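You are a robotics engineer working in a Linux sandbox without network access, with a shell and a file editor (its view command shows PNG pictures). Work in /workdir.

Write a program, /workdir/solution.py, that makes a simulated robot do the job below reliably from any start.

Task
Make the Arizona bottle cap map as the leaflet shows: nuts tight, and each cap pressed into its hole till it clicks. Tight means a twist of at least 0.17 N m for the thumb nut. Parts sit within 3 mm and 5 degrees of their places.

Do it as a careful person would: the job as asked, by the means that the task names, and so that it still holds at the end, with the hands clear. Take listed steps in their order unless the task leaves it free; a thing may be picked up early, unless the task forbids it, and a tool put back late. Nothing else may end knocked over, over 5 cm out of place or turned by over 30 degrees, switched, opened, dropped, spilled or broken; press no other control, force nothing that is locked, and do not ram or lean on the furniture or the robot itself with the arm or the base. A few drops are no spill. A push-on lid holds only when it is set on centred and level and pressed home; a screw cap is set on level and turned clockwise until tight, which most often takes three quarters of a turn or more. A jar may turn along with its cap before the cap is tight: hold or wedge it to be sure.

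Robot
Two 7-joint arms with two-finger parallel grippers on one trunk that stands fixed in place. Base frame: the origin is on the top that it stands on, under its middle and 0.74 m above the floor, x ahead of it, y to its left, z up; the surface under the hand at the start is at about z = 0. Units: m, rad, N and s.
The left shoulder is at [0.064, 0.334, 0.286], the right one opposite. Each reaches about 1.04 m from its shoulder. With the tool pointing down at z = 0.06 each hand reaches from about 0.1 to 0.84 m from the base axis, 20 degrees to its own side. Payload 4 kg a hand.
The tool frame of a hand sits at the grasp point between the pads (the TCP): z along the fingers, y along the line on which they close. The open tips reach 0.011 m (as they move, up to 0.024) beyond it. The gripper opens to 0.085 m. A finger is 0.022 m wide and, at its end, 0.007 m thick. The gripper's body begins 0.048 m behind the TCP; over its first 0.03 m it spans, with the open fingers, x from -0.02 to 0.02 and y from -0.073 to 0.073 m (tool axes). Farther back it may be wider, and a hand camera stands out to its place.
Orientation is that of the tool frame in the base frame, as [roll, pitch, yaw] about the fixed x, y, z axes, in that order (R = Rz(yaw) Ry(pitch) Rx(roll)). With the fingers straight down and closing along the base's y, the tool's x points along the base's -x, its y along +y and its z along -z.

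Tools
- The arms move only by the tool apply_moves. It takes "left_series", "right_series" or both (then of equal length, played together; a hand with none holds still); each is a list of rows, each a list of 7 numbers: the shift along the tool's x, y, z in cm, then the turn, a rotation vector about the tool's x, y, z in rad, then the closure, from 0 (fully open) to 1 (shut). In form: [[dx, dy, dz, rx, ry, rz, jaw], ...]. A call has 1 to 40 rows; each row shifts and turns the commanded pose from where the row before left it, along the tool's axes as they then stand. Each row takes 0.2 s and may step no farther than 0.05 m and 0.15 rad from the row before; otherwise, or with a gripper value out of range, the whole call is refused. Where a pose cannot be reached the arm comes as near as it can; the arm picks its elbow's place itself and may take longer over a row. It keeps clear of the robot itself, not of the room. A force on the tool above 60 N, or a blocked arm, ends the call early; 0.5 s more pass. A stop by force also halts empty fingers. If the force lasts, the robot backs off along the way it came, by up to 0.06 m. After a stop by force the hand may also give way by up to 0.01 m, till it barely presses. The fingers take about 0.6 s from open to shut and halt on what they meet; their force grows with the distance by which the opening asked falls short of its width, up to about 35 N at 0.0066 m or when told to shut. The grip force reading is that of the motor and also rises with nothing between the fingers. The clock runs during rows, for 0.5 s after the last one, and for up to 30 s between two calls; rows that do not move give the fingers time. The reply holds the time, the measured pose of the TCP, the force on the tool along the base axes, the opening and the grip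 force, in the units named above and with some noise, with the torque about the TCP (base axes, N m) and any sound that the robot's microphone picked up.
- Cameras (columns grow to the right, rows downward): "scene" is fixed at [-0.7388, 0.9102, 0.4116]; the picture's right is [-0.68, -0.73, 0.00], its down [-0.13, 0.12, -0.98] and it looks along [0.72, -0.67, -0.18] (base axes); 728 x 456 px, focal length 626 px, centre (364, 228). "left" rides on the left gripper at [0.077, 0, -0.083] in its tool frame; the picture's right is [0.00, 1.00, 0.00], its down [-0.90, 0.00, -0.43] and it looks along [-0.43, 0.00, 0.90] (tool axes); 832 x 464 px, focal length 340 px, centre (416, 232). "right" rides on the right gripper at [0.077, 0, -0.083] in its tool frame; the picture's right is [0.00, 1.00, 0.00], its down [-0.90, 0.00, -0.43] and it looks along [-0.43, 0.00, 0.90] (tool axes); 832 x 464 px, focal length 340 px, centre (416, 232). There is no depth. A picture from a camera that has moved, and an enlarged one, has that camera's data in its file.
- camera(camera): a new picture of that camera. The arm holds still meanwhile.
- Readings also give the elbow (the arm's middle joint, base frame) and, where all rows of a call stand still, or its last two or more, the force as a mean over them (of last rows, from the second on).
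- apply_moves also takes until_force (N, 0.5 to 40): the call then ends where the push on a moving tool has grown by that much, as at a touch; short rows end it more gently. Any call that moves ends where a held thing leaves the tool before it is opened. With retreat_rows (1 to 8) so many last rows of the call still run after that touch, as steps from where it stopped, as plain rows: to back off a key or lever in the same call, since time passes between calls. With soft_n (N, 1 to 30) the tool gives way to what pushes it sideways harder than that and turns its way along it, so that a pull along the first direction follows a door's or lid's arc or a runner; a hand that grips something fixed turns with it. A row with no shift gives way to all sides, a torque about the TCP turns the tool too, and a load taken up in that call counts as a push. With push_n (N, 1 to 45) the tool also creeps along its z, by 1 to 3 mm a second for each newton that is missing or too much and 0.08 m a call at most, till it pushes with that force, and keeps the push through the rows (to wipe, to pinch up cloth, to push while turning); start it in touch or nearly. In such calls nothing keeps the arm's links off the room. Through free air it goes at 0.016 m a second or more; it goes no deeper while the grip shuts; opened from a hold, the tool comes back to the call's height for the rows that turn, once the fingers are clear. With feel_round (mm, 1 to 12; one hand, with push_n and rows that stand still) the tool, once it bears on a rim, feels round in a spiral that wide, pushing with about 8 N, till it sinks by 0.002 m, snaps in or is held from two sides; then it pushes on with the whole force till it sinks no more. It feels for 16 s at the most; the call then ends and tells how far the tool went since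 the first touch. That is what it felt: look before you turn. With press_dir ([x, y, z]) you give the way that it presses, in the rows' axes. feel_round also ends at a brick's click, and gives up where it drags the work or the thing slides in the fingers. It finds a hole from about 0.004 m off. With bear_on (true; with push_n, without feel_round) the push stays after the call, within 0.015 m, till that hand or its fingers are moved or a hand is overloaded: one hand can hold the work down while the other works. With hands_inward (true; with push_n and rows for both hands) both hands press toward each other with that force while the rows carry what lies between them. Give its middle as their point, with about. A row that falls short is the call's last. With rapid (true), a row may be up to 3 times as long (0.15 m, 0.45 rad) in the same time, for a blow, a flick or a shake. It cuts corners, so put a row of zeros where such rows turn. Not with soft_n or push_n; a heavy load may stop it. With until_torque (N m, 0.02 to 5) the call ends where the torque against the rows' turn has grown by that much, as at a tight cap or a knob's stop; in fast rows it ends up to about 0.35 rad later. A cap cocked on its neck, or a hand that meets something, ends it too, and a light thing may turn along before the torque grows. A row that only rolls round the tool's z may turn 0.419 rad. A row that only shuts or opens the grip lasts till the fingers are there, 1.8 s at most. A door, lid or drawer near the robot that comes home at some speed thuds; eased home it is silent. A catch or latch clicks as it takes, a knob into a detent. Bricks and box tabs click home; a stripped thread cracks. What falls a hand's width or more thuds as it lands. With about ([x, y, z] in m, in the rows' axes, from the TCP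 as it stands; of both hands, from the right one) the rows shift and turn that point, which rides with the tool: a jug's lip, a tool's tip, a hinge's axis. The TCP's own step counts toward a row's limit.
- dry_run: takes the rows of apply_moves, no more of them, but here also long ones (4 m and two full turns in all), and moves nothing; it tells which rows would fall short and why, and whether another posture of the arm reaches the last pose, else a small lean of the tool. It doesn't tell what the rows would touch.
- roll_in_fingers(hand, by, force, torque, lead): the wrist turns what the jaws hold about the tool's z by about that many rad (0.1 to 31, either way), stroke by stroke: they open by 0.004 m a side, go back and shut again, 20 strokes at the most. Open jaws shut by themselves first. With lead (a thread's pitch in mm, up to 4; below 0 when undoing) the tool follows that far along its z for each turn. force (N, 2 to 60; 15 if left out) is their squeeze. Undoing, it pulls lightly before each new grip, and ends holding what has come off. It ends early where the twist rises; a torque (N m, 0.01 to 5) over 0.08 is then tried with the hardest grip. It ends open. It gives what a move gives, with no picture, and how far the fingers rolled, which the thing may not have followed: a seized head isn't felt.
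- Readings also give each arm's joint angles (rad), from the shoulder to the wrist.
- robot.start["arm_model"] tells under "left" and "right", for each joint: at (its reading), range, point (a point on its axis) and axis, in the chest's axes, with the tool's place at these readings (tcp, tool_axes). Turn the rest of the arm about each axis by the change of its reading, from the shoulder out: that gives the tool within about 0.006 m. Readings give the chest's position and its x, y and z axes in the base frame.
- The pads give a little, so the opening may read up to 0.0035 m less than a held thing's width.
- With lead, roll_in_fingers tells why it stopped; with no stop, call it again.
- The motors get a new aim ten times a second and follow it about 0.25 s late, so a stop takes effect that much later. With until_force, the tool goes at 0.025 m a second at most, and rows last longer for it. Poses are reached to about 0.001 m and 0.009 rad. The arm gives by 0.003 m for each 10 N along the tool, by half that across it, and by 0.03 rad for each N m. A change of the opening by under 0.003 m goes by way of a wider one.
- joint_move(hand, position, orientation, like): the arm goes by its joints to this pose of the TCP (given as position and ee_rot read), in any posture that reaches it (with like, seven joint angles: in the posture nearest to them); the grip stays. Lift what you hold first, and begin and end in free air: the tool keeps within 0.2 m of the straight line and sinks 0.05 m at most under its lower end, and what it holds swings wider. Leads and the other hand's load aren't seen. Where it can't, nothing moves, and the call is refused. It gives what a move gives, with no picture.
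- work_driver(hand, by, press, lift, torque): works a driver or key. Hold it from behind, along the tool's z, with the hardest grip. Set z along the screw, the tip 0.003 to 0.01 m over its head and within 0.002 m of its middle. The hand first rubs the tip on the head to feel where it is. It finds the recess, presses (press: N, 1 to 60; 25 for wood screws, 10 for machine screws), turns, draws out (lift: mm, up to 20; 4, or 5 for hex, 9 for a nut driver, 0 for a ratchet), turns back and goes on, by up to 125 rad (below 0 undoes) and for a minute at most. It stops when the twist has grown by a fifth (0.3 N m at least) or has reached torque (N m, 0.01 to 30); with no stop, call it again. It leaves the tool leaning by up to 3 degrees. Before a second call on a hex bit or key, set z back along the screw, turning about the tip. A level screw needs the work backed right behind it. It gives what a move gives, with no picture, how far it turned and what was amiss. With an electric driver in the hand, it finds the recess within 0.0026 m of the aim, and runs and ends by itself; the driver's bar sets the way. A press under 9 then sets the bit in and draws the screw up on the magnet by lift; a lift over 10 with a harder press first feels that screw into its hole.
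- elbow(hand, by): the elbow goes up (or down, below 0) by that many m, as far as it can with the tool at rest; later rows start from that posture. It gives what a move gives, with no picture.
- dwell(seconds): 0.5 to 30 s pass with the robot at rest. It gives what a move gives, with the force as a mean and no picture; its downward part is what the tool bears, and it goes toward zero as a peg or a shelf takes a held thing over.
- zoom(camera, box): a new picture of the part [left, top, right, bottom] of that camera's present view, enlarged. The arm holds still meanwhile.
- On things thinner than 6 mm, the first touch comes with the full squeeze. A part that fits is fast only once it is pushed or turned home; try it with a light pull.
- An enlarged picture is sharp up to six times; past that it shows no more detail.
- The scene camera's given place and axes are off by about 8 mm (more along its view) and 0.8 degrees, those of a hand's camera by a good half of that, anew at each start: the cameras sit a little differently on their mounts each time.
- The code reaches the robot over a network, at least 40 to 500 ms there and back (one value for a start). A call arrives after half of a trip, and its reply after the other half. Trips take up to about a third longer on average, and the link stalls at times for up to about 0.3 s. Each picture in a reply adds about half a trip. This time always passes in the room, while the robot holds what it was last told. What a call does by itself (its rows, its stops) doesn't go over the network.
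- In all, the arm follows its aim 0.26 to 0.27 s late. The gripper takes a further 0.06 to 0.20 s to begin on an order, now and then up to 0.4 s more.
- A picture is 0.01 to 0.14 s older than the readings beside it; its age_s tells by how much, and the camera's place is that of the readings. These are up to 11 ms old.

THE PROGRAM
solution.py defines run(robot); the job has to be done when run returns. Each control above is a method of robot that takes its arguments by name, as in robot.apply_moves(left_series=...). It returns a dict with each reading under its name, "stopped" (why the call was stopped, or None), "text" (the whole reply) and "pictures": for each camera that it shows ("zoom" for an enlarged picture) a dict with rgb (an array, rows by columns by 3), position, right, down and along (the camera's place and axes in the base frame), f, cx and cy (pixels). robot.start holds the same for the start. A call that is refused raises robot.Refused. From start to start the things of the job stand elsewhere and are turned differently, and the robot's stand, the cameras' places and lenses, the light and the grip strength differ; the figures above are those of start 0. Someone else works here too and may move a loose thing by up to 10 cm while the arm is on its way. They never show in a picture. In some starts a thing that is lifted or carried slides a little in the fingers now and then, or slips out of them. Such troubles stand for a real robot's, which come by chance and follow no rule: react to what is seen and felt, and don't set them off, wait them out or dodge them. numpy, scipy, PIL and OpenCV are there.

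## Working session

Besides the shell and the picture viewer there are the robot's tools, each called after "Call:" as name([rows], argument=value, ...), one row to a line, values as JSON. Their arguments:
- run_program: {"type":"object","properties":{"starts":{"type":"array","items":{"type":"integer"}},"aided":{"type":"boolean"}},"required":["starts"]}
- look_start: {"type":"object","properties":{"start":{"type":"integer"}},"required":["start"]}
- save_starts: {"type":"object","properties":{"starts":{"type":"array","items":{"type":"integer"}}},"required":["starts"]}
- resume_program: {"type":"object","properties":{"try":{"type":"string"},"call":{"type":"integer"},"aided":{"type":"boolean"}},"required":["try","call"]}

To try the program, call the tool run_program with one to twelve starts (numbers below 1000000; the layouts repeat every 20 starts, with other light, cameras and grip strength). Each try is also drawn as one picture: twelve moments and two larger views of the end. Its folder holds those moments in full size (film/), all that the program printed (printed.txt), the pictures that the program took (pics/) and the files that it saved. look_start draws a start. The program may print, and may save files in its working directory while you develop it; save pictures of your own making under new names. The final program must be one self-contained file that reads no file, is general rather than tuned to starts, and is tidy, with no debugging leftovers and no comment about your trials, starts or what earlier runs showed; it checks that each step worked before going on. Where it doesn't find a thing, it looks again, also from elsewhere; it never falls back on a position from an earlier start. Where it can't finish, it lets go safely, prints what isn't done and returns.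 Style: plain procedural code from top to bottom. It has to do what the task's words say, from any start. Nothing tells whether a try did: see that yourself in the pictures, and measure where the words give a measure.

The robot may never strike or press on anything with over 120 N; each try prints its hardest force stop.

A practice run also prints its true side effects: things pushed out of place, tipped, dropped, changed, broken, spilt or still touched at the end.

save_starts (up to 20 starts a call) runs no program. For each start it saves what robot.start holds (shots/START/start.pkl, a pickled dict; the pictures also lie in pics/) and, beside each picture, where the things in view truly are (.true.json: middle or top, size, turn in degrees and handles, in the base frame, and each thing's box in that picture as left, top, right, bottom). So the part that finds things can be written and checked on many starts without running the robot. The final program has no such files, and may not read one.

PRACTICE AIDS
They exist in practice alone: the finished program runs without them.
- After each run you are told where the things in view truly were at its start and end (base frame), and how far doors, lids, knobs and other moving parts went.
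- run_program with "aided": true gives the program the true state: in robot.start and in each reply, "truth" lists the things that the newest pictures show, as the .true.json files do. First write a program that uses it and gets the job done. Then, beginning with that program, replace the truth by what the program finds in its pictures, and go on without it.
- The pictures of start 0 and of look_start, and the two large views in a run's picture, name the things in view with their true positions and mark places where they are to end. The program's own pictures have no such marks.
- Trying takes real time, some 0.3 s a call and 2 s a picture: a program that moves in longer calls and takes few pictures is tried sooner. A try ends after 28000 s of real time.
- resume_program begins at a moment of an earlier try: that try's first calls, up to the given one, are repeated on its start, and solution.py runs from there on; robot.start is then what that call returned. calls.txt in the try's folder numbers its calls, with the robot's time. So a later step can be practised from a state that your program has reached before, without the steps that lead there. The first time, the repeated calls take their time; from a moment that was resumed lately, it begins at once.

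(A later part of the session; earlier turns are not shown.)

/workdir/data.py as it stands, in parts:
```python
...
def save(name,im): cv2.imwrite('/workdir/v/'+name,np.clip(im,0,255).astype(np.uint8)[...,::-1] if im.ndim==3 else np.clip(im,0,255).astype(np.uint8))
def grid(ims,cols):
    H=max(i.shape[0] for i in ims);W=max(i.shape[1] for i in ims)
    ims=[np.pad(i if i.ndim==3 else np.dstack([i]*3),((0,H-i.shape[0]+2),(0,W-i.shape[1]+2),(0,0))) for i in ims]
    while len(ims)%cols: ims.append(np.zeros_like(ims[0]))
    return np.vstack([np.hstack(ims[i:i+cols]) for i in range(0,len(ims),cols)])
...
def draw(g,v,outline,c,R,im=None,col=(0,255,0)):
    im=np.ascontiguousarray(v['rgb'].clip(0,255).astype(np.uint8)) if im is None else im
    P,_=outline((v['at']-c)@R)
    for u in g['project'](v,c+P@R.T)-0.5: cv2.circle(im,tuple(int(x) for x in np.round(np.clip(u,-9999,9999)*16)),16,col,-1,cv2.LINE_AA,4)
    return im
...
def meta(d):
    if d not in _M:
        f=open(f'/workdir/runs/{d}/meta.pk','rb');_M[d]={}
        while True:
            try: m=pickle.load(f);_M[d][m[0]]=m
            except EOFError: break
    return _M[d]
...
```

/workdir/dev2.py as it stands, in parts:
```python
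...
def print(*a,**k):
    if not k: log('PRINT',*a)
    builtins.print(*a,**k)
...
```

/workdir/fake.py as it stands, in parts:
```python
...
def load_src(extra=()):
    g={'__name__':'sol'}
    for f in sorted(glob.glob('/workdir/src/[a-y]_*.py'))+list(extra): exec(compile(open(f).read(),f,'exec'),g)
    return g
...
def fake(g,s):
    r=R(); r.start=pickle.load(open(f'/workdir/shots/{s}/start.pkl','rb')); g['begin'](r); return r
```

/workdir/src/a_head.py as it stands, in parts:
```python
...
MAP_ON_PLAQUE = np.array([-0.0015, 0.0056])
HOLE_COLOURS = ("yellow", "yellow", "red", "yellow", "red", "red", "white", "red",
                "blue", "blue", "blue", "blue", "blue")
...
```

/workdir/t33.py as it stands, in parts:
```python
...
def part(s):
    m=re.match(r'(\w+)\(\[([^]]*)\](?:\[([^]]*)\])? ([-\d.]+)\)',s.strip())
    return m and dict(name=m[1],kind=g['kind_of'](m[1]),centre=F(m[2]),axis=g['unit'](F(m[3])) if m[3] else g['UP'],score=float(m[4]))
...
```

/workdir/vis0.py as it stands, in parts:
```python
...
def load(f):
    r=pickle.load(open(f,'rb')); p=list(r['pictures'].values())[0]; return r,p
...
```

View /workdir/v/a.png

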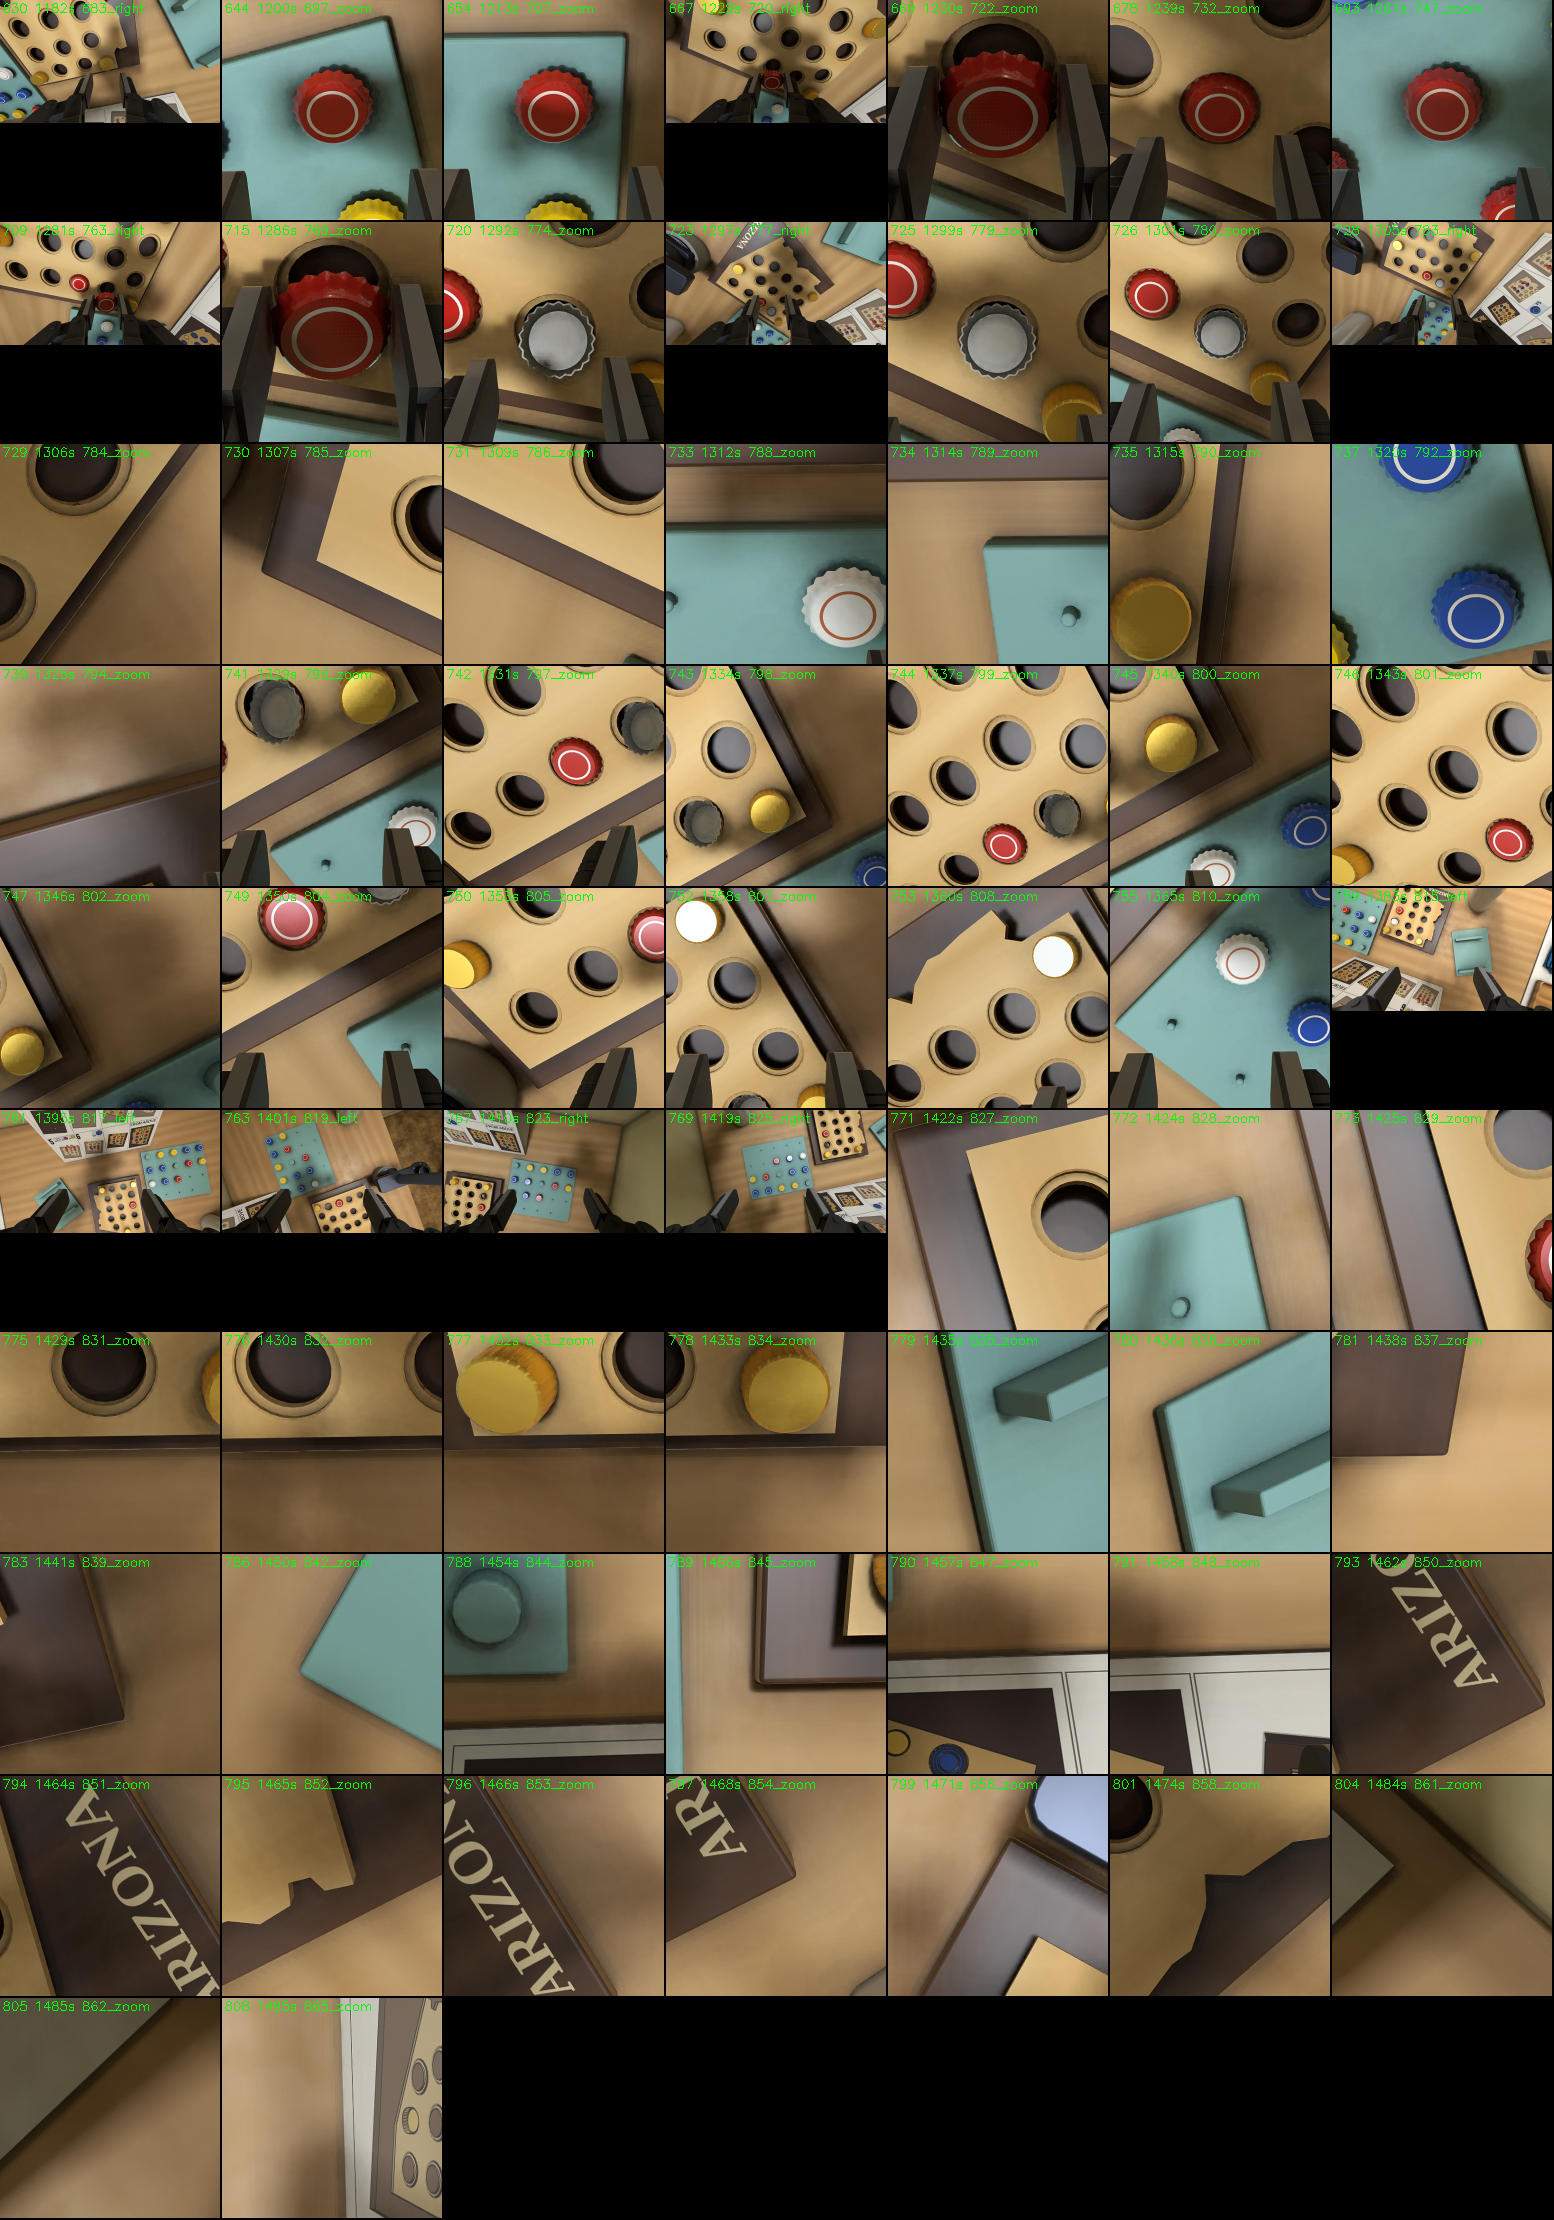

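```bash
cd /workdir && cat > /tmp/v1.py <<'E'
from t33 import *
ims=[]
for D in sorted(glob.glob('runs/048_*')):
    im=cv2.imread(sorted(glob.glob(D+'/film/*.png'))[-1])[...,::-1]
    H,W=im.shape[:2]
    c=im[int(.25*H):int(.85*H),int(.18*W):int(.62*W)]
    c=np.ascontiguousarray(cv2.resize(c,(400,int(400*c.shape[0]/c.shape[1])),interpolation=cv2.INTER_CUBIC));cv2.putText(c,D[-4:],(2,14),0,.5,(0,255,0),1);ims.append(c)
save('a.png',grid(ims,4))
import collections
Z=collections.Counter()
for D in sorted(glob.glob('runs/03[5-9]_*')+glob.glob('runs/04[0-5]_*')):
    try: M=meta(D.split('/')[-1])
    except Exception: continue
    seen={}
    for n,m in M.items():
        st=m[3]
        for t in m[4] or []:
            if 'cap' in t['name'] and .036<t['centre'][2]<.046 and 'map' in st:
                g=g if 'g' in dir() else load_src()
                H=g['placed'](st['map'],g['HOLES']);d=np.linalg.norm(H-t['centre'][:2],axis=1);p=d.argmin()
                if d[p]<.004: seen[(p,(g['HOLE_COLOURS'][p],p) in st['fitted'])]=t['centre'][2]
    for (p,f),z in seen.items(): Z[(f,z)]+=1
print(sorted(Z.items()))
E
timeout 200 ./py /tmp/v1.py
```

```text
[((False, 0.038), 1), ((False, 0.039), 3), ((False, 0.04), 169), ((False, 0.041), 1), ((False, 0.045), 1), ((True, 0.039), 168), ((True, 0.04), 4)]
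```

View /workdir/v/a.png

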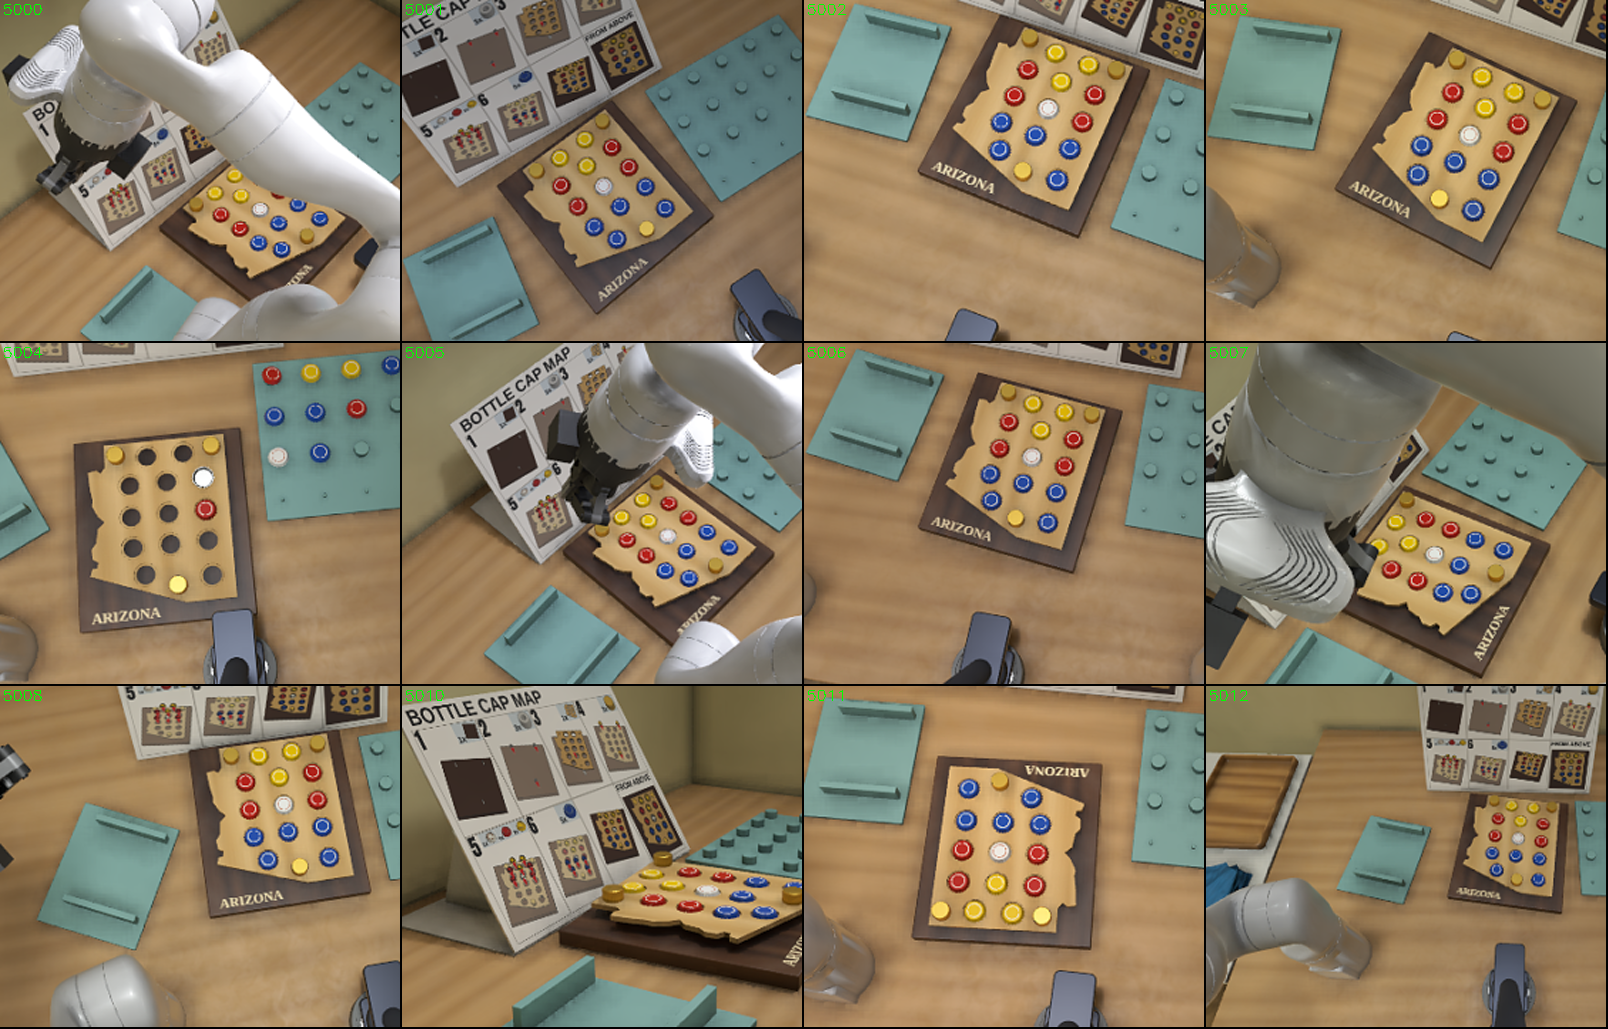

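```bash
cd /workdir && cat > /tmp/v2.py <<'E'
from t33 import *
g=load_src()
for D in sorted(glob.glob('runs/03[5-9]_*')+glob.glob('runs/04[0-5]_*')):
    try: M=meta(D.split('/')[-1])
    except Exception: continue
    seen={}
    for n,m in M.items():
        st=m[3]
        for t in m[4] or []:
            if 'cap' in t['name'] and .036<t['centre'][2]<.046 and 'map' in st:
                H=g['placed'](st['map'],g['HOLES']);d=np.linalg.norm(H-t['centre'][:2],axis=1);p=d.argmin()
                if d[p]<.004 and (g['HOLE_COLOURS'][p],p) in st['fitted']: seen.setdefault(p,[]).append((n,t['centre'][2],t['tilt'],round(d[p]*1000,1)))
    for p,L in seen.items():
        if L[-1][1]>.0395: print(D,p,L[:2],L[-1],sum('snap' in l for l in open(D+'/moves.txt')))
E
timeout 200 ./py /tmp/v2.py; cat st5.py | head -30; cat dev3.py | head -40; sed -n 1,60p dev2.py | cut -c1-200
```

```text
runs/039_start12 2 [(419, 0.04, 0, np.float64(0.3)), (428, 0.04, 0, np.float64(0.3))] (977, 0.04, 0, np.float64(0.4)) 13
runs/039_start16 1 [(742, 0.04, 0, np.float64(1.0)), (755, 0.04, 0, np.float64(1.0))] (1108, 0.04, 0, np.float64(0.9)) 13
runs/039_start2 7 [(286, 0.04, 3, np.float64(2.9)), (297, 0.04, 3, np.float64(2.9))] (907, 0.04, 0, np.float64(0.2)) 2
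runs/039_start3 7 [(982, 0.04, 0, np.float64(0.9)), (990, 0.04, 0, np.float64(0.9))] (999, 0.04, 0, np.float64(0.7)) 3
ST0={'arm_model': {'left': {'at': [0.26826, 0.38659, -0.40631, 1.39487, 0.15202, 1.39068, 2.46667], 'range': [[-3.05433, 3.05433], [-2.19911, 2.19911], [-3.05433, 3.05433], [0.03491, 2.53073], [-3.05433, 3.05433], [-2.04204, 2.04204], [-3.05433, 3.05433]], 'point': [[0.06, 0.33, -0.1283], [0.0614, 0.3352, 0.0], [0.1396, 0.3203, 0.1949], [0.2123, 0.2943, 0.3907], [0.3686, 0.1611, 0.3544], [0.4498, 0.0958, 0.3354], [0.4498, 0.0957, 0.168]], 'axis': [[0.0, 0.0, -1.0], [0.265, 0.9642, 0.0], [0.3635, -0.0999, 0.9262], [0.5965, 0.7887, -0.149], [0.7682, -0.6147, -0.1789], [0.6248, 0.7808, -0.0001], [0.0002, -0.0003, -1.0]], 'slides': [False, False, False, False, False, False, False], 'tcp': [0.4498, 0.0956, 0.0259], 'tool_axes': [[-1.0, -0.0001, -0.0002], [-0.0001, 1.0, -0.0003], [0.0002, -0.0003, -1.0]]}, 'right': {'at': [-0.93934, 0.24138, -1.3912, 1.70292, 0.24173, 1.39906, 2.6529], 'range': [[-3.05433, 3.05433], [-2.19911, 2.19911], [-3.05433, 3.05433], [0.03491, 2.53073], [-3.05433, 3.05433], [-2.04204, 2.04204], [-3.05433, 3.05433]], 'point': [[0.06, -0.33, -0.1283], [0.0557, -0.3332, 0.0], [0.0802, -0.3775, 0.2043], [0.1072, -0.4125, 0.4101], [0.2859, -0.3106, 0.3761], [0.378, -0.2614, 0.3581], [0.3781, -0.2613, 0.1906]], 'axis': [[0.0, 0.0, 1.0], [0.8071, 0.5904, 0.0], [-0.1411, 0.193, -0.971], [-0.4198, 0.8766, 0.2352], [-0.8702, -0.4624, 0.1702], [-0.4694, 0.883, -0.0006], [-0.0009, 0.0002, 1.0]], 'slides': [False, False, False, False, False, False, False], 'tcp': [0.3782, -0.2613, 0.0486], 'tool_axes': [[-1.0, 0.0, -0.0009], [0.0, 1.0, -0.0002], [0.0009, -0.0002, -1.0]]}}, 'chest position': [-0.0, 0.0004, 0.2858]}
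ST0["pictures"]={h:dict(rgb=np.zeros((464,832,3)),f=f,cx=416.,cy=232.) for h,f in [('left', 339.5), ('right', 339.5)]}

# ======== fault injection (dev only)
DEV.update(cap=1750,p=.5,R=np.random.default_rng(0),armed=False,spare=set(),label='')
_travel,_let_go,_attempt,_survey=travel,let_go,attempt,survey
def travel(hand,goal):
    h=world['held'];R=DEV['R']
    if h and h['hand']==hand and DEV['armed'] and h['name'] not in DEV['spare']:
        DEV['armed']=False
        if R.random()<DEV['p']:
            at,tool=pose_of(hand);to=forward(hand,goal)[2][0];to[2]=max(to[2],at[2]);f=R.uniform(.05,1.)
            n=int(np.linalg.norm(to-at)*f/.035)+1;d=100*tool.T@(to-at)*f/n;c=float(np.clip(1-world['asked opening'][hand]/FULL_OPEN,0,1))
            o=float(np.clip(1-(reading(hand,'gripper_width')+.007)/FULL_OPEN,0,1))
            log('INJECT drop',h['name'],at+(to-at)*f)
            if h['name']=='cutout': DEV['spare'].add('cutout')
            call('apply_moves',**{hand+'_series':[[*d,0,0,0,o if i>=n-2 else c] for i in range(n)]+[[0]*6+[o]]*2+[[0]*6+[c]]*3})
    return _travel(hand,goal)
def let_go(hand,opening,height=HOVER):
    R=DEV['R']
    if opening==CAP_RELEASE and world['held'] and DEV['p'] and R.random()<.25:
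        d=R.uniform(.003,.016)*heading(R.uniform(0,6.28));log('INJECT offset',d);lift(hand,.003);slide(hand,pose_of(hand)[0]+d,until_force=3)
    return _let_go(hand,opening,height)
_hold=hold
def hold(hand,name,*a):
    DEV['armed']=name=='cutout' or DEV.setdefault('drops',Counter())[DEV['label']]<2
    DEV.setdefault('drops',Counter())[DEV['label']]+=1
    return _hold(hand,name,*a)
def survey():
    _survey()
    seed=int(abs(world['robot'].start['left_position'][0])*1e4)+SEED;DEV['R']=np.random.default_rng(seed);DEV['armed']=False;DEV['spare']=set()
    DEV['mode']=MODE(seed);log('MODE',DEV['mode'])
    if DEV['mode']=='caps':
        STEPS[:]=[s for s in STEPS if s[0]!='nut'];DEV['spare']={'spacer','cutout'}
    elif DEV['mode']=='real': DEV.update(p=0,cap=1900)
    else: DEV['p']=.65
def attempt(label,step,*a,**k):
    DEV['label']=label
    if not a or DEV['mode']=='real': return _attempt(label,step,*a,**k)
    try: return _attempt(label,step,*a,**dict(k,tries=5))
    except Trouble as t:
        log('GIVEUP',label,t)

# ======== dev logging (not part of the final program)
import pickle,builtins,functools,time,traceback,copy
np.set_printoptions(precision=4,suppress=True,linewidth=200)
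LOG=open('log.txt','w');DEV={'n':0,'depth':0,'meta':{}}
def log(*a): builtins.print('%4d %6.1f '%(DEV['n'],world['reply']['clock'])+'. '*DEV['depth']+' '.join(map(str,a)),file=LOG,flush=True)
def print(*a,**k):
    if not k: log('PRINT',*a)
    builtins.print(*a,**k)
def brief(x):
    if isinstance(x,dict):
        if 'rgb' in x: return 'V%d'%x['picture'].get('n',0)
        if 'above' in x: return 'plan(%s %.2f lean %.0f side %.0f tcp %s%s)'%(x['hand'],x['cost'],np.degrees(np.arcsin(x['tool'][2,0])),np.degrees(np.arctan2(x['tool'][1,0],x['tool'][0,0])),x['tcp'],'
        if 'kind' in x: return '%s(%s%s %.2f)'%(x.get('name',x['kind']),x['centre'],'' if x['axis'][2]>.9999 else x['axis'].round(2),x.get('score',0))
        if 'turn' in x: return 'held(%s %s ax %s)'%(x['name'],x['centre'],x['turn'][:,2].round(3))
        return '{}'
    if isinstance(x,np.ndarray): return str(x) if x.size<8 else ('z'+str(x[:,2].round(3)) if x.shape==(3,3) else 'A%d'%len(x))
    if isinstance(x,(list,tuple)): return '['+','.join(map(brief,x))+']' if len(x)<6 else 'L%d'%len(x)
    if isinstance(x,(float,np.floating)): return '%.4f'%x
    return '' if callable(x) else str(x)
def traced(name,enter=False,after=None):
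    f=globals()[name]
    def w(*a,**k):
        if enter: log('>',name,*map(brief,a))
        DEV['depth']+=enter
        try: r=f(*a,**k)
        finally: DEV['depth']-=enter
        if not enter or r is not None or after: log('<' if enter else '=',name,*([] if enter or name=='go_above_any' else map(brief,a)),'->',brief(r),after() if after else '')
        return r
    globals()[name]=w
for _n in 'survey calibrate inspect locate_map locate_cutout fit_spacer fit_cutout_on_studs fit_nut fit_cap set_down back_off screw_down take_cutout overview lower_on_stud lower_to_hole press_home dra
traced('refit_held',False,lambda:brief(world['held']))
traced('fit_mount',False,lambda:world['mount'])
traced('find_room',False,lambda:(world['leaflet'],world['side wall'],world['back wall']))
traced('find_stud',False,lambda:world['map'])
traced('list_caps',False,lambda:Counter(p['name'] for p in world['loose']))
for _n in 'identify make_out look_at_cap best_grip go_above_any plan_roll plan_cutout pick poise lower_cutout touch seen_on_seat plan_put fit_board fit_cutout'.split(): traced(_n)
class Counting:
    def __init__(s,r): s.r=r; s.start=r.start; s.Refused=r.Refused
    def __getattr__(s,name):
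        def w(**k):
            if world.get('reply',{}).get('clock',0)>DEV.get('cap',3200): raise RuntimeError('dev time cap')
            DEV['n']+=1; r=getattr(s.r,name)(**k)
            for p in r.get('pictures',{}).values():
                p['n']=DEV['n']; h=k.get('camera')
                if h:
                    st={a:b for a,b in world.items() if a not in('robot','random','reply')}; st['reply']={a:b for a,b in world['reply'].items() if a not in('pictures','truth')}
                    META.write(pickle.dumps((DEV['n'],h,{a:b for a,b in p.items() if a!='rgb'},st,r.get('truth')))); META.flush()
            if name in('apply_moves','joint_move','roll_in_fingers'):
                h=k.get('hand') or('left' if 'left_series' in k else 'right'); rows=k.get(h+'_series',[0,0]); heard=[l for l in r['text'].split('\n') if 'heard' in l]
                CALLS.write('%d %.1f %s %s %d p %s F %s M %s w %.4f g %.1f j %s %s %s\n'%(DEV['n'],r['clock'],name[0],h[0],len(rows),r[h+'_position'],r[h+'_contact_force'],r[h+'_moment'],r[h+'_gripper
                if heard or (r['stopped'] and 'as much as was asked' not in r['stopped']) or 'until_torque' in k or (len(rows)==1 and r[h+'_grasp_force']>3 and r[h+'_gripper_width']>.005 and not np.an
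                    log('  !',h[0],'z',r[h+'_position'][2],'F',r[h+'_contact_force'],'Mz',r[h+'_moment'][2],'w',r[h+'_gripper_width'],'g',r[h+'_grasp_force'],(r['stopped'] or '')[:110],heard or '')
            return r
        return w
META=open('meta.pk','wb');CALLS=open('moves.txt','w');_run=run
def run(robot):
    t0=time.time()
    try: _run(Counting(robot))
    except Exception: log('CRASH',traceback.format_exc()); builtins.print(traceback.format_exc()[-600:])
```

```bash
cd /workdir && cat runs/048_start5004/pics/780_zoom.json; echo; for s in 5002 5003 5011; do python3 - <<E
C=[l.split() for l in open('runs/048_start$s/calls.txt')]
s=''.join({'apply_moves':'a','joint_move':'j','zoom':'Z','camera':'C'}.get(c[3],'?') for c in C)
import re
print($s,re.sub(r'a+',lambda m:str(len(m[0])),s[-560:]))
E
done
```

```text
{"position": [0.2172, 0.1292, 0.2735], "right": [0.8659, 0.5002, 0.0019], "down": [0.4502, -0.7811, 0.4327], "along": [0.218, -0.3738, -0.9016], "f": 857.5, "cx": 440.1, "cy": 229.3, "age_s": 0.032}
5002 Z6jZ18jjC9Z5Z8j1jZ10jjC5Z6Z13jZ12jC4Z6Z1jCjZjZZjCZZjZjZZjZjZjZZjZZZZZZZjZjZj1jZ10j1jZjZ1jZ8jjZ13Zjj11jCjZjZ1jZ11jjC3Z5j1CZ9jZ13jjC3Z6Z7jZ12jjC3Z5Z6jZ12jC3Z4Z6jZ10jC2Z6Z6jZ12jZ8jC2Z3Z10jZ7jC2Z3Z8jZ17jC9Z4Z6jZ14jZ10jC3Z3Z13j
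5003 Z5Z69C8jjZ7jjC4Z5Z1j9Z7jZ13jC3Z5Z7jZ15jjC1Z9Z6jZ5jjC3Z3Z6jZ8jC6Z9Z8j1jZ7jC3Z3Z6jZ13jjC1Z3ZjZ1j7Z8jZ6jjC2Z6Z7jZ11jC2Z8Z7jZ8jC2Z10ZjZ1j9Z11jZ5jC9Z5Z8Z8jZ12jjC3Z4Z6jZ16jC9Z3Z5jj
5011 1Z62C8jjZZjCZ1jZ12jjCZ2Z71C5jjZ14jC6Z3Z5jZ7jC6Z3Z5jZ12jC3Z3Z6jZ6jC1Z3Z5jZ10jC7Z3Z6jZ6jC2Z7Z7Z5jZ6jC1Z3Z5jZ9jC4Z6Z12jZ12jC6Z5Z6jZ7jC2Z5Z6jZ6jC3Z3Z13jZ7jjC2Z4Z5jZ7jjC3Z3Z5jj
```

Call:
save_starts(starts=[5004])

```text
shots/5004: start.pkl, pics/000_scene.true.json, pics/000_right.true.json, pics/000_left.true.json
```

```bash
cd /workdir && cat > r5.py <<'E'
from t33 import *
def P(n,d='048_start5004'):
    f=glob.glob(f'/workdir/runs/{d}/pics/{n:03d}_*.png')[0];j=json.load(open(f[:-4]+'.json'))
    j['rgb']=cv2.imread(f)[...,::-1].copy();return j,f.split('_')[-1][:-4]
def V(g,n,hand=None,op=.085):
    p,h=P(n);return g['as_view'](hand or h,p,op)
E
cat > /tmp/b1.py <<'E'
from r5 import *
g=load_src();fake(g,5004);W=g['world']
fs=sorted((f.split('/')[-1] for f in glob.glob('runs/048_start5004/pics/*.png')),key=lambda f:int(f.split('_')[0]))
print(fs[:22]);print(json.load(open('runs/048_start5004/pics/'+fs[4][:-4]+'.json')))
ns=[int(f.split('_')[0]) for f in fs[3:16] if 'zoom' not in f]
views=[V(g,n) for n in ns]
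for h in g['HANDS']: print(g['fit_mount'](h,[v for v in views[:5] if v['hand']==h]),g['fit_mount'](h,[v for v in views if v['hand']==h]))
g['find_room'](views[:5])
G=g
tray,_=g['search_outline'](views,g['polygon'](G['TRAY_CORNERS'],.003),.01,*G['AREA'],np.radians(np.arange(-45,45,1.5)))
cut,_=g['search_cutout'](views[:5],.044)
W['blocks'].update(tray=(g['fit_board'](views,g['tray_outline'],tray,.01)[0],G['TRAY_CORNERS'],.01),rest=(cut,G['CUTOUT_BOUNDS'],.038))
for h in g['HANDS']: g['balance'](h,views)
g['list_caps'](views)
W['loose']=[p for p in W['loose'] if min(np.linalg.norm(p['centre'][:2]-q) for q in ([.429,-.081],[.301,-.205],[.365,-.205],[.365,-.267]))>.01 or True]
W['fitted']=[s for s in G['STEPS'][:7]]+[('red',7)]
g['set_map'](np.array([.218,.097,-np.pi/2]))
pose,s=g['fit_board']([V(g,777)],g['cutout_outline'],W['map'],.038);print(pose,s);g['set_map'](pose)
print(W['mount'],W['gains'],[(p['name'],p['centre'].round(3)) for p in W['loose']])
pickle.dump({k:v for k,v in W.items() if k not in('robot','reply','random')},open('w5004.pkl','wb'))
E
./py /tmp/b1.py
```

```text
['000_scene.png', '000_left.png', '000_right.png', '009_left.png', '012_left.png', '015_left.png', '019_right.png', '023_right.png', '026_right.png', '029_right.png', '031_right.png', '034_right.png', '040_left.png', '043_left.png', '046_left.png', '048_left.png', '051_zoom.png', '052_zoom.png', '053_zoom.png', '054_zoom.png', '057_zoom.png', '058_zoom.png']
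{'position': [0.3879, 0.0936, 0.4466], 'right': [-0.1742, -0.9847, -0.0045], 'down': [-0.9847, 0.1742, 0.003], 'along': [-0.0022, 0.0049, -1.0], 'f': 339.5, 'cx': 416.0, 'cy': 232.0, 'age_s': 0.025}
True True
True True
[ 0.2174  0.0981 -1.5646] 0.5614104999650397
{'right': array([ 0.0044, -0.0006,  0.0056, -0.0064,  0.0065,  0.0076]), 'left': array([ 0.006 ,  0.0023,  0.0139,  0.006 , -0.0036, -0.0024])} {'right': array([1.0171, 1.    , 0.9785]), 'left': array([0.9869, 1.    , 1.0231])} [('red', array([ 0.301, -0.205,  0.021])), ('blue', array([ 0.301, -0.143,  0.021])), ('white', array([ 0.3  , -0.081,  0.021])), ('yellow', array([ 0.365, -0.329,  0.021])), ('red', array([ 0.365, -0.267,  0.021])), ('red', array([ 0.365, -0.205,  0.021])), ('blue', array([ 0.365, -0.143,  0.021])), ('blue', array([ 0.365, -0.08 ,  0.021])), ('blue', array([ 0.429, -0.329,  0.021])), ('blue', array([ 0.429, -0.267,  0.021])), ('yellow', array([ 0.429, -0.205,  0.021])), ('yellow', array([ 0.429, -0.142,  0.021])), ('red', array([ 0.429, -0.08 ,  0.021]))]
```

```bash
cd /workdir && cat >> r5.py <<'E'
def w5(g):
    fake(g,5004);W=g['world'];W.update(pickle.load(open('/workdir/w5004.pkl','rb')))
    W['loose']=[p for p in W['loose'] if min(np.linalg.norm(p['centre'][:2]-q) for q in ([.429,-.081],[.301,-.205]))>.01]
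    return W
def teeth(g,v,part,radii=np.linspace(.0135,.0162,7)):
    T=g['with_axis'](part['axis']);out=g['heading'](np.arange(168)*2*np.pi/168)
    pts=part['centre']+(radii[:,None,None]*out-.0031*g['UP'])@T.T
    L=np.log(g['sample'](v,pts)+15).mean(-1)
    F=np.abs(np.fft.rfft(L,axis=1))/84
    return F
E
cat > /tmp/b2.py <<'E'
from r5 import *
g=load_src();W=w5(g);seat=g['seat_of']('red',4);print(seat)
ims=[]
for n,h in((774,'right'),(779,'right'),(780,'right'),(796,'right'),(797,'right'),(798,'right'),(799,'right')):
    v=V(g,n,h,.0345)
    fits=sorted(g['readings_of'](v,'cap',seat,.02),key=lambda f:-f['score'])
    for f in fits[:3]:
        F=teeth(g,v,f)
        print(n,f['centre'],f['axis'].round(2),'%.2f'%f['score'],g['is_plausible']([v],f,None),g['is_empty_hole'](v,f),g['names_by_tone'](v,f),g['tone_of'](v,f).round(2),F[:,15:28].max(0).round(2))
    im=draw(g,v,g['cap_outline'],fits[0]['centre'],g['with_axis'](fits[0]['axis']));u=g['project'](v,seat).astype(int);r=int(.026*v['f']/np.linalg.norm(v['at']-seat))
    ims.append(cv2.resize(cv2.getRectSubPix(im,(2*r,2*r),tuple(map(float,u))),(330,330)))
save('a.png',grid(ims,4))
E
./py /tmp/b2.py
```

```text
[0.2737 0.0317 0.039 ]
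774 [0.2767 0.0273 0.039 ] [-0.09 -0.41 -0.91] 0.41 False True ['white', 'red', 'yellow', 'blue'] [0.11 0.03] [0.11 0.13 0.17 0.17 0.15 0.15 0.12 0.12 0.1  0.1  0.08 0.13 0.1 ]
774 [0.2753 0.0277 0.039 ] [ 0.32 -0.46 -0.83] 0.38 True True ['white', 'red', 'yellow', 'blue'] [0.16 0.04] [0.08 0.08 0.11 0.12 0.17 0.42 0.31 0.37 0.2  0.2  0.08 0.07 0.05]
774 [0.2743 0.0286 0.039 ] [ 0.46 -0.57 -0.68] 0.24 True True ['white', 'red', 'yellow', 'blue'] [0.07 0.03] [0.12 0.14 0.17 0.24 0.35 0.31 0.16 0.12 0.1  0.12 0.09 0.06 0.06]
779 [0.2768 0.0266 0.039 ] [-0.09 -0.2  -0.98] 0.27 False True ['white', 'red', 'yellow', 'blue'] [0.1  0.03] [0.1  0.09 0.06 0.04 0.06 0.1  0.07 0.07 0.06 0.06 0.06 0.05 0.06]
779 [0.2743 0.0288 0.039 ] [ 0.46 -0.57 -0.68] 0.25 True True ['white', 'red', 'yellow', 'blue'] [0.1  0.03] [0.1  0.14 0.15 0.2  0.21 0.23 0.16 0.14 0.06 0.09 0.09 0.06 0.05]
779 [0.2754 0.0292 0.039 ] [ 0.14 -0.7  -0.7 ] 0.24 True True ['white', 'red', 'yellow', 'blue'] [0.1  0.04] [0.11 0.15 0.13 0.2  0.28 0.24 0.13 0.11 0.07 0.09 0.09 0.07 0.08]
780 [0.2751 0.0276 0.039 ] [ 0.36 -0.38 -0.85] 0.40 False True ['white', 'red', 'yellow', 'blue'] [0.1  0.03] [0.05 0.05 0.07 0.11 0.16 0.19 0.14 0.18 0.17 0.13 0.1  0.05 0.06]
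780 [0.2724 0.0341 0.0501] [ 0.37 -0.72 -0.59] 0.28 True True ['white', 'red', 'yellow', 'blue'] [0.1  0.03] [0.16 0.07 0.12 0.13 0.19 0.18 0.12 0.05 0.13 0.06 0.08 0.09 0.07]
780 [0.2726 0.0317 0.0472] [ 0.48 -0.32 -0.82] 0.28 False True ['white', 'red', 'yellow', 'blue'] [0.1  0.03] [0.08 0.08 0.08 0.11 0.17 0.16 0.13 0.08 0.07 0.08 0.09 0.1  0.08]
796 [0.2768 0.0279 0.039 ] [ 0.18 -0.55 -0.82] 0.31 True True ['white', 'red', 'yellow', 'blue'] [0.17 0.06] [0.08 0.12 0.12 0.14 0.14 0.13 0.09 0.09 0.08 0.1  0.07 0.12 0.07]
796 [0.2792 0.0253 0.039 ] [-0.63  0.3  -0.72] 0.26 True True ['white', 'red', 'yellow', 'blue'] [0.18 0.07] [0.06 0.07 0.05 0.06 0.05 0.04 0.04 0.03 0.04 0.03 0.04 0.03 0.03]
796 [0.2795 0.0302 0.0485] [ 0.26 -0.57 -0.78] 0.25 True True ['white', 'red', 'yellow', 'blue'] [0.17 0.07] [0.06 0.06 0.1  0.13 0.11 0.12 0.07 0.13 0.09 0.09 0.08 0.07 0.07]
797 [0.2766 0.0277 0.039 ] [ 0.17 -0.55 -0.82] 0.35 True True ['white', 'red', 'yellow', 'blue'] [0.17 0.07] [0.07 0.1  0.13 0.13 0.11 0.16 0.08 0.11 0.09 0.07 0.06 0.14 0.05]
797 [0.2776 0.0304 0.039 ] [-0. -0. -1.] 0.27 True True ['white', 'red', 'yellow', 'blue'] [0.18 0.07] [0.11 0.07 0.04 0.05 0.04 0.03 0.06 0.05 0.05 0.02 0.03 0.07 0.04]
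797 [0.2792 0.03   0.0484] [ 0.25 -0.57 -0.78] 0.27 True True ['white', 'red', 'yellow', 'blue'] [0.17 0.06] [0.07 0.07 0.1  0.13 0.12 0.12 0.07 0.13 0.09 0.1  0.1  0.07 0.09]
798 [0.2766 0.0275 0.039 ] [ 0.17 -0.55 -0.82] 0.39 True True ['white', 'red', 'yellow', 'blue'] [0.17 0.06] [0.07 0.09 0.11 0.13 0.13 0.14 0.1  0.08 0.08 0.08 0.05 0.12 0.07]
798 [0.2776 0.0302 0.039 ] [-0. -0. -1.] 0.31 True True ['white', 'red', 'yellow', 'blue'] [0.17 0.07] [0.1  0.06 0.05 0.04 0.05 0.02 0.04 0.03 0.06 0.03 0.02 0.05 0.04]
798 [0.2792 0.025  0.039 ] [-0.65  0.27 -0.71] 0.29 True True ['white', 'red', 'yellow', 'blue'] [0.18 0.07] [0.06 0.07 0.06 0.06 0.05 0.06 0.05 0.04 0.04 0.03 0.04 0.04 0.03]
799 [0.2765 0.0277 0.039 ] [ 0.17 -0.56 -0.81] 0.38 True True ['white', 'red', 'yellow', 'blue'] [0.17 0.07] [0.06 0.08 0.13 0.13 0.13 0.11 0.08 0.12 0.07 0.09 0.06 0.11 0.07]
799 [0.2792 0.0251 0.039 ] [-0.66  0.26 -0.7 ] 0.29 True True ['white', 'red', 'yellow', 'blue'] [0.18 0.07] [0.06 0.07 0.06 0.05 0.05 0.05 0.05 0.05 0.04 0.04 0.04 0.04 0.03]
799 [0.2793 0.0299 0.0486] [ 0.25 -0.57 -0.78] 0.28 True True ['white', 'red', 'yellow', 'blue'] [0.17 0.07] [0.07 0.06 0.09 0.11 0.1  0.13 0.1  0.11 0.11 0.07 0.1  0.08 0.09]
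```

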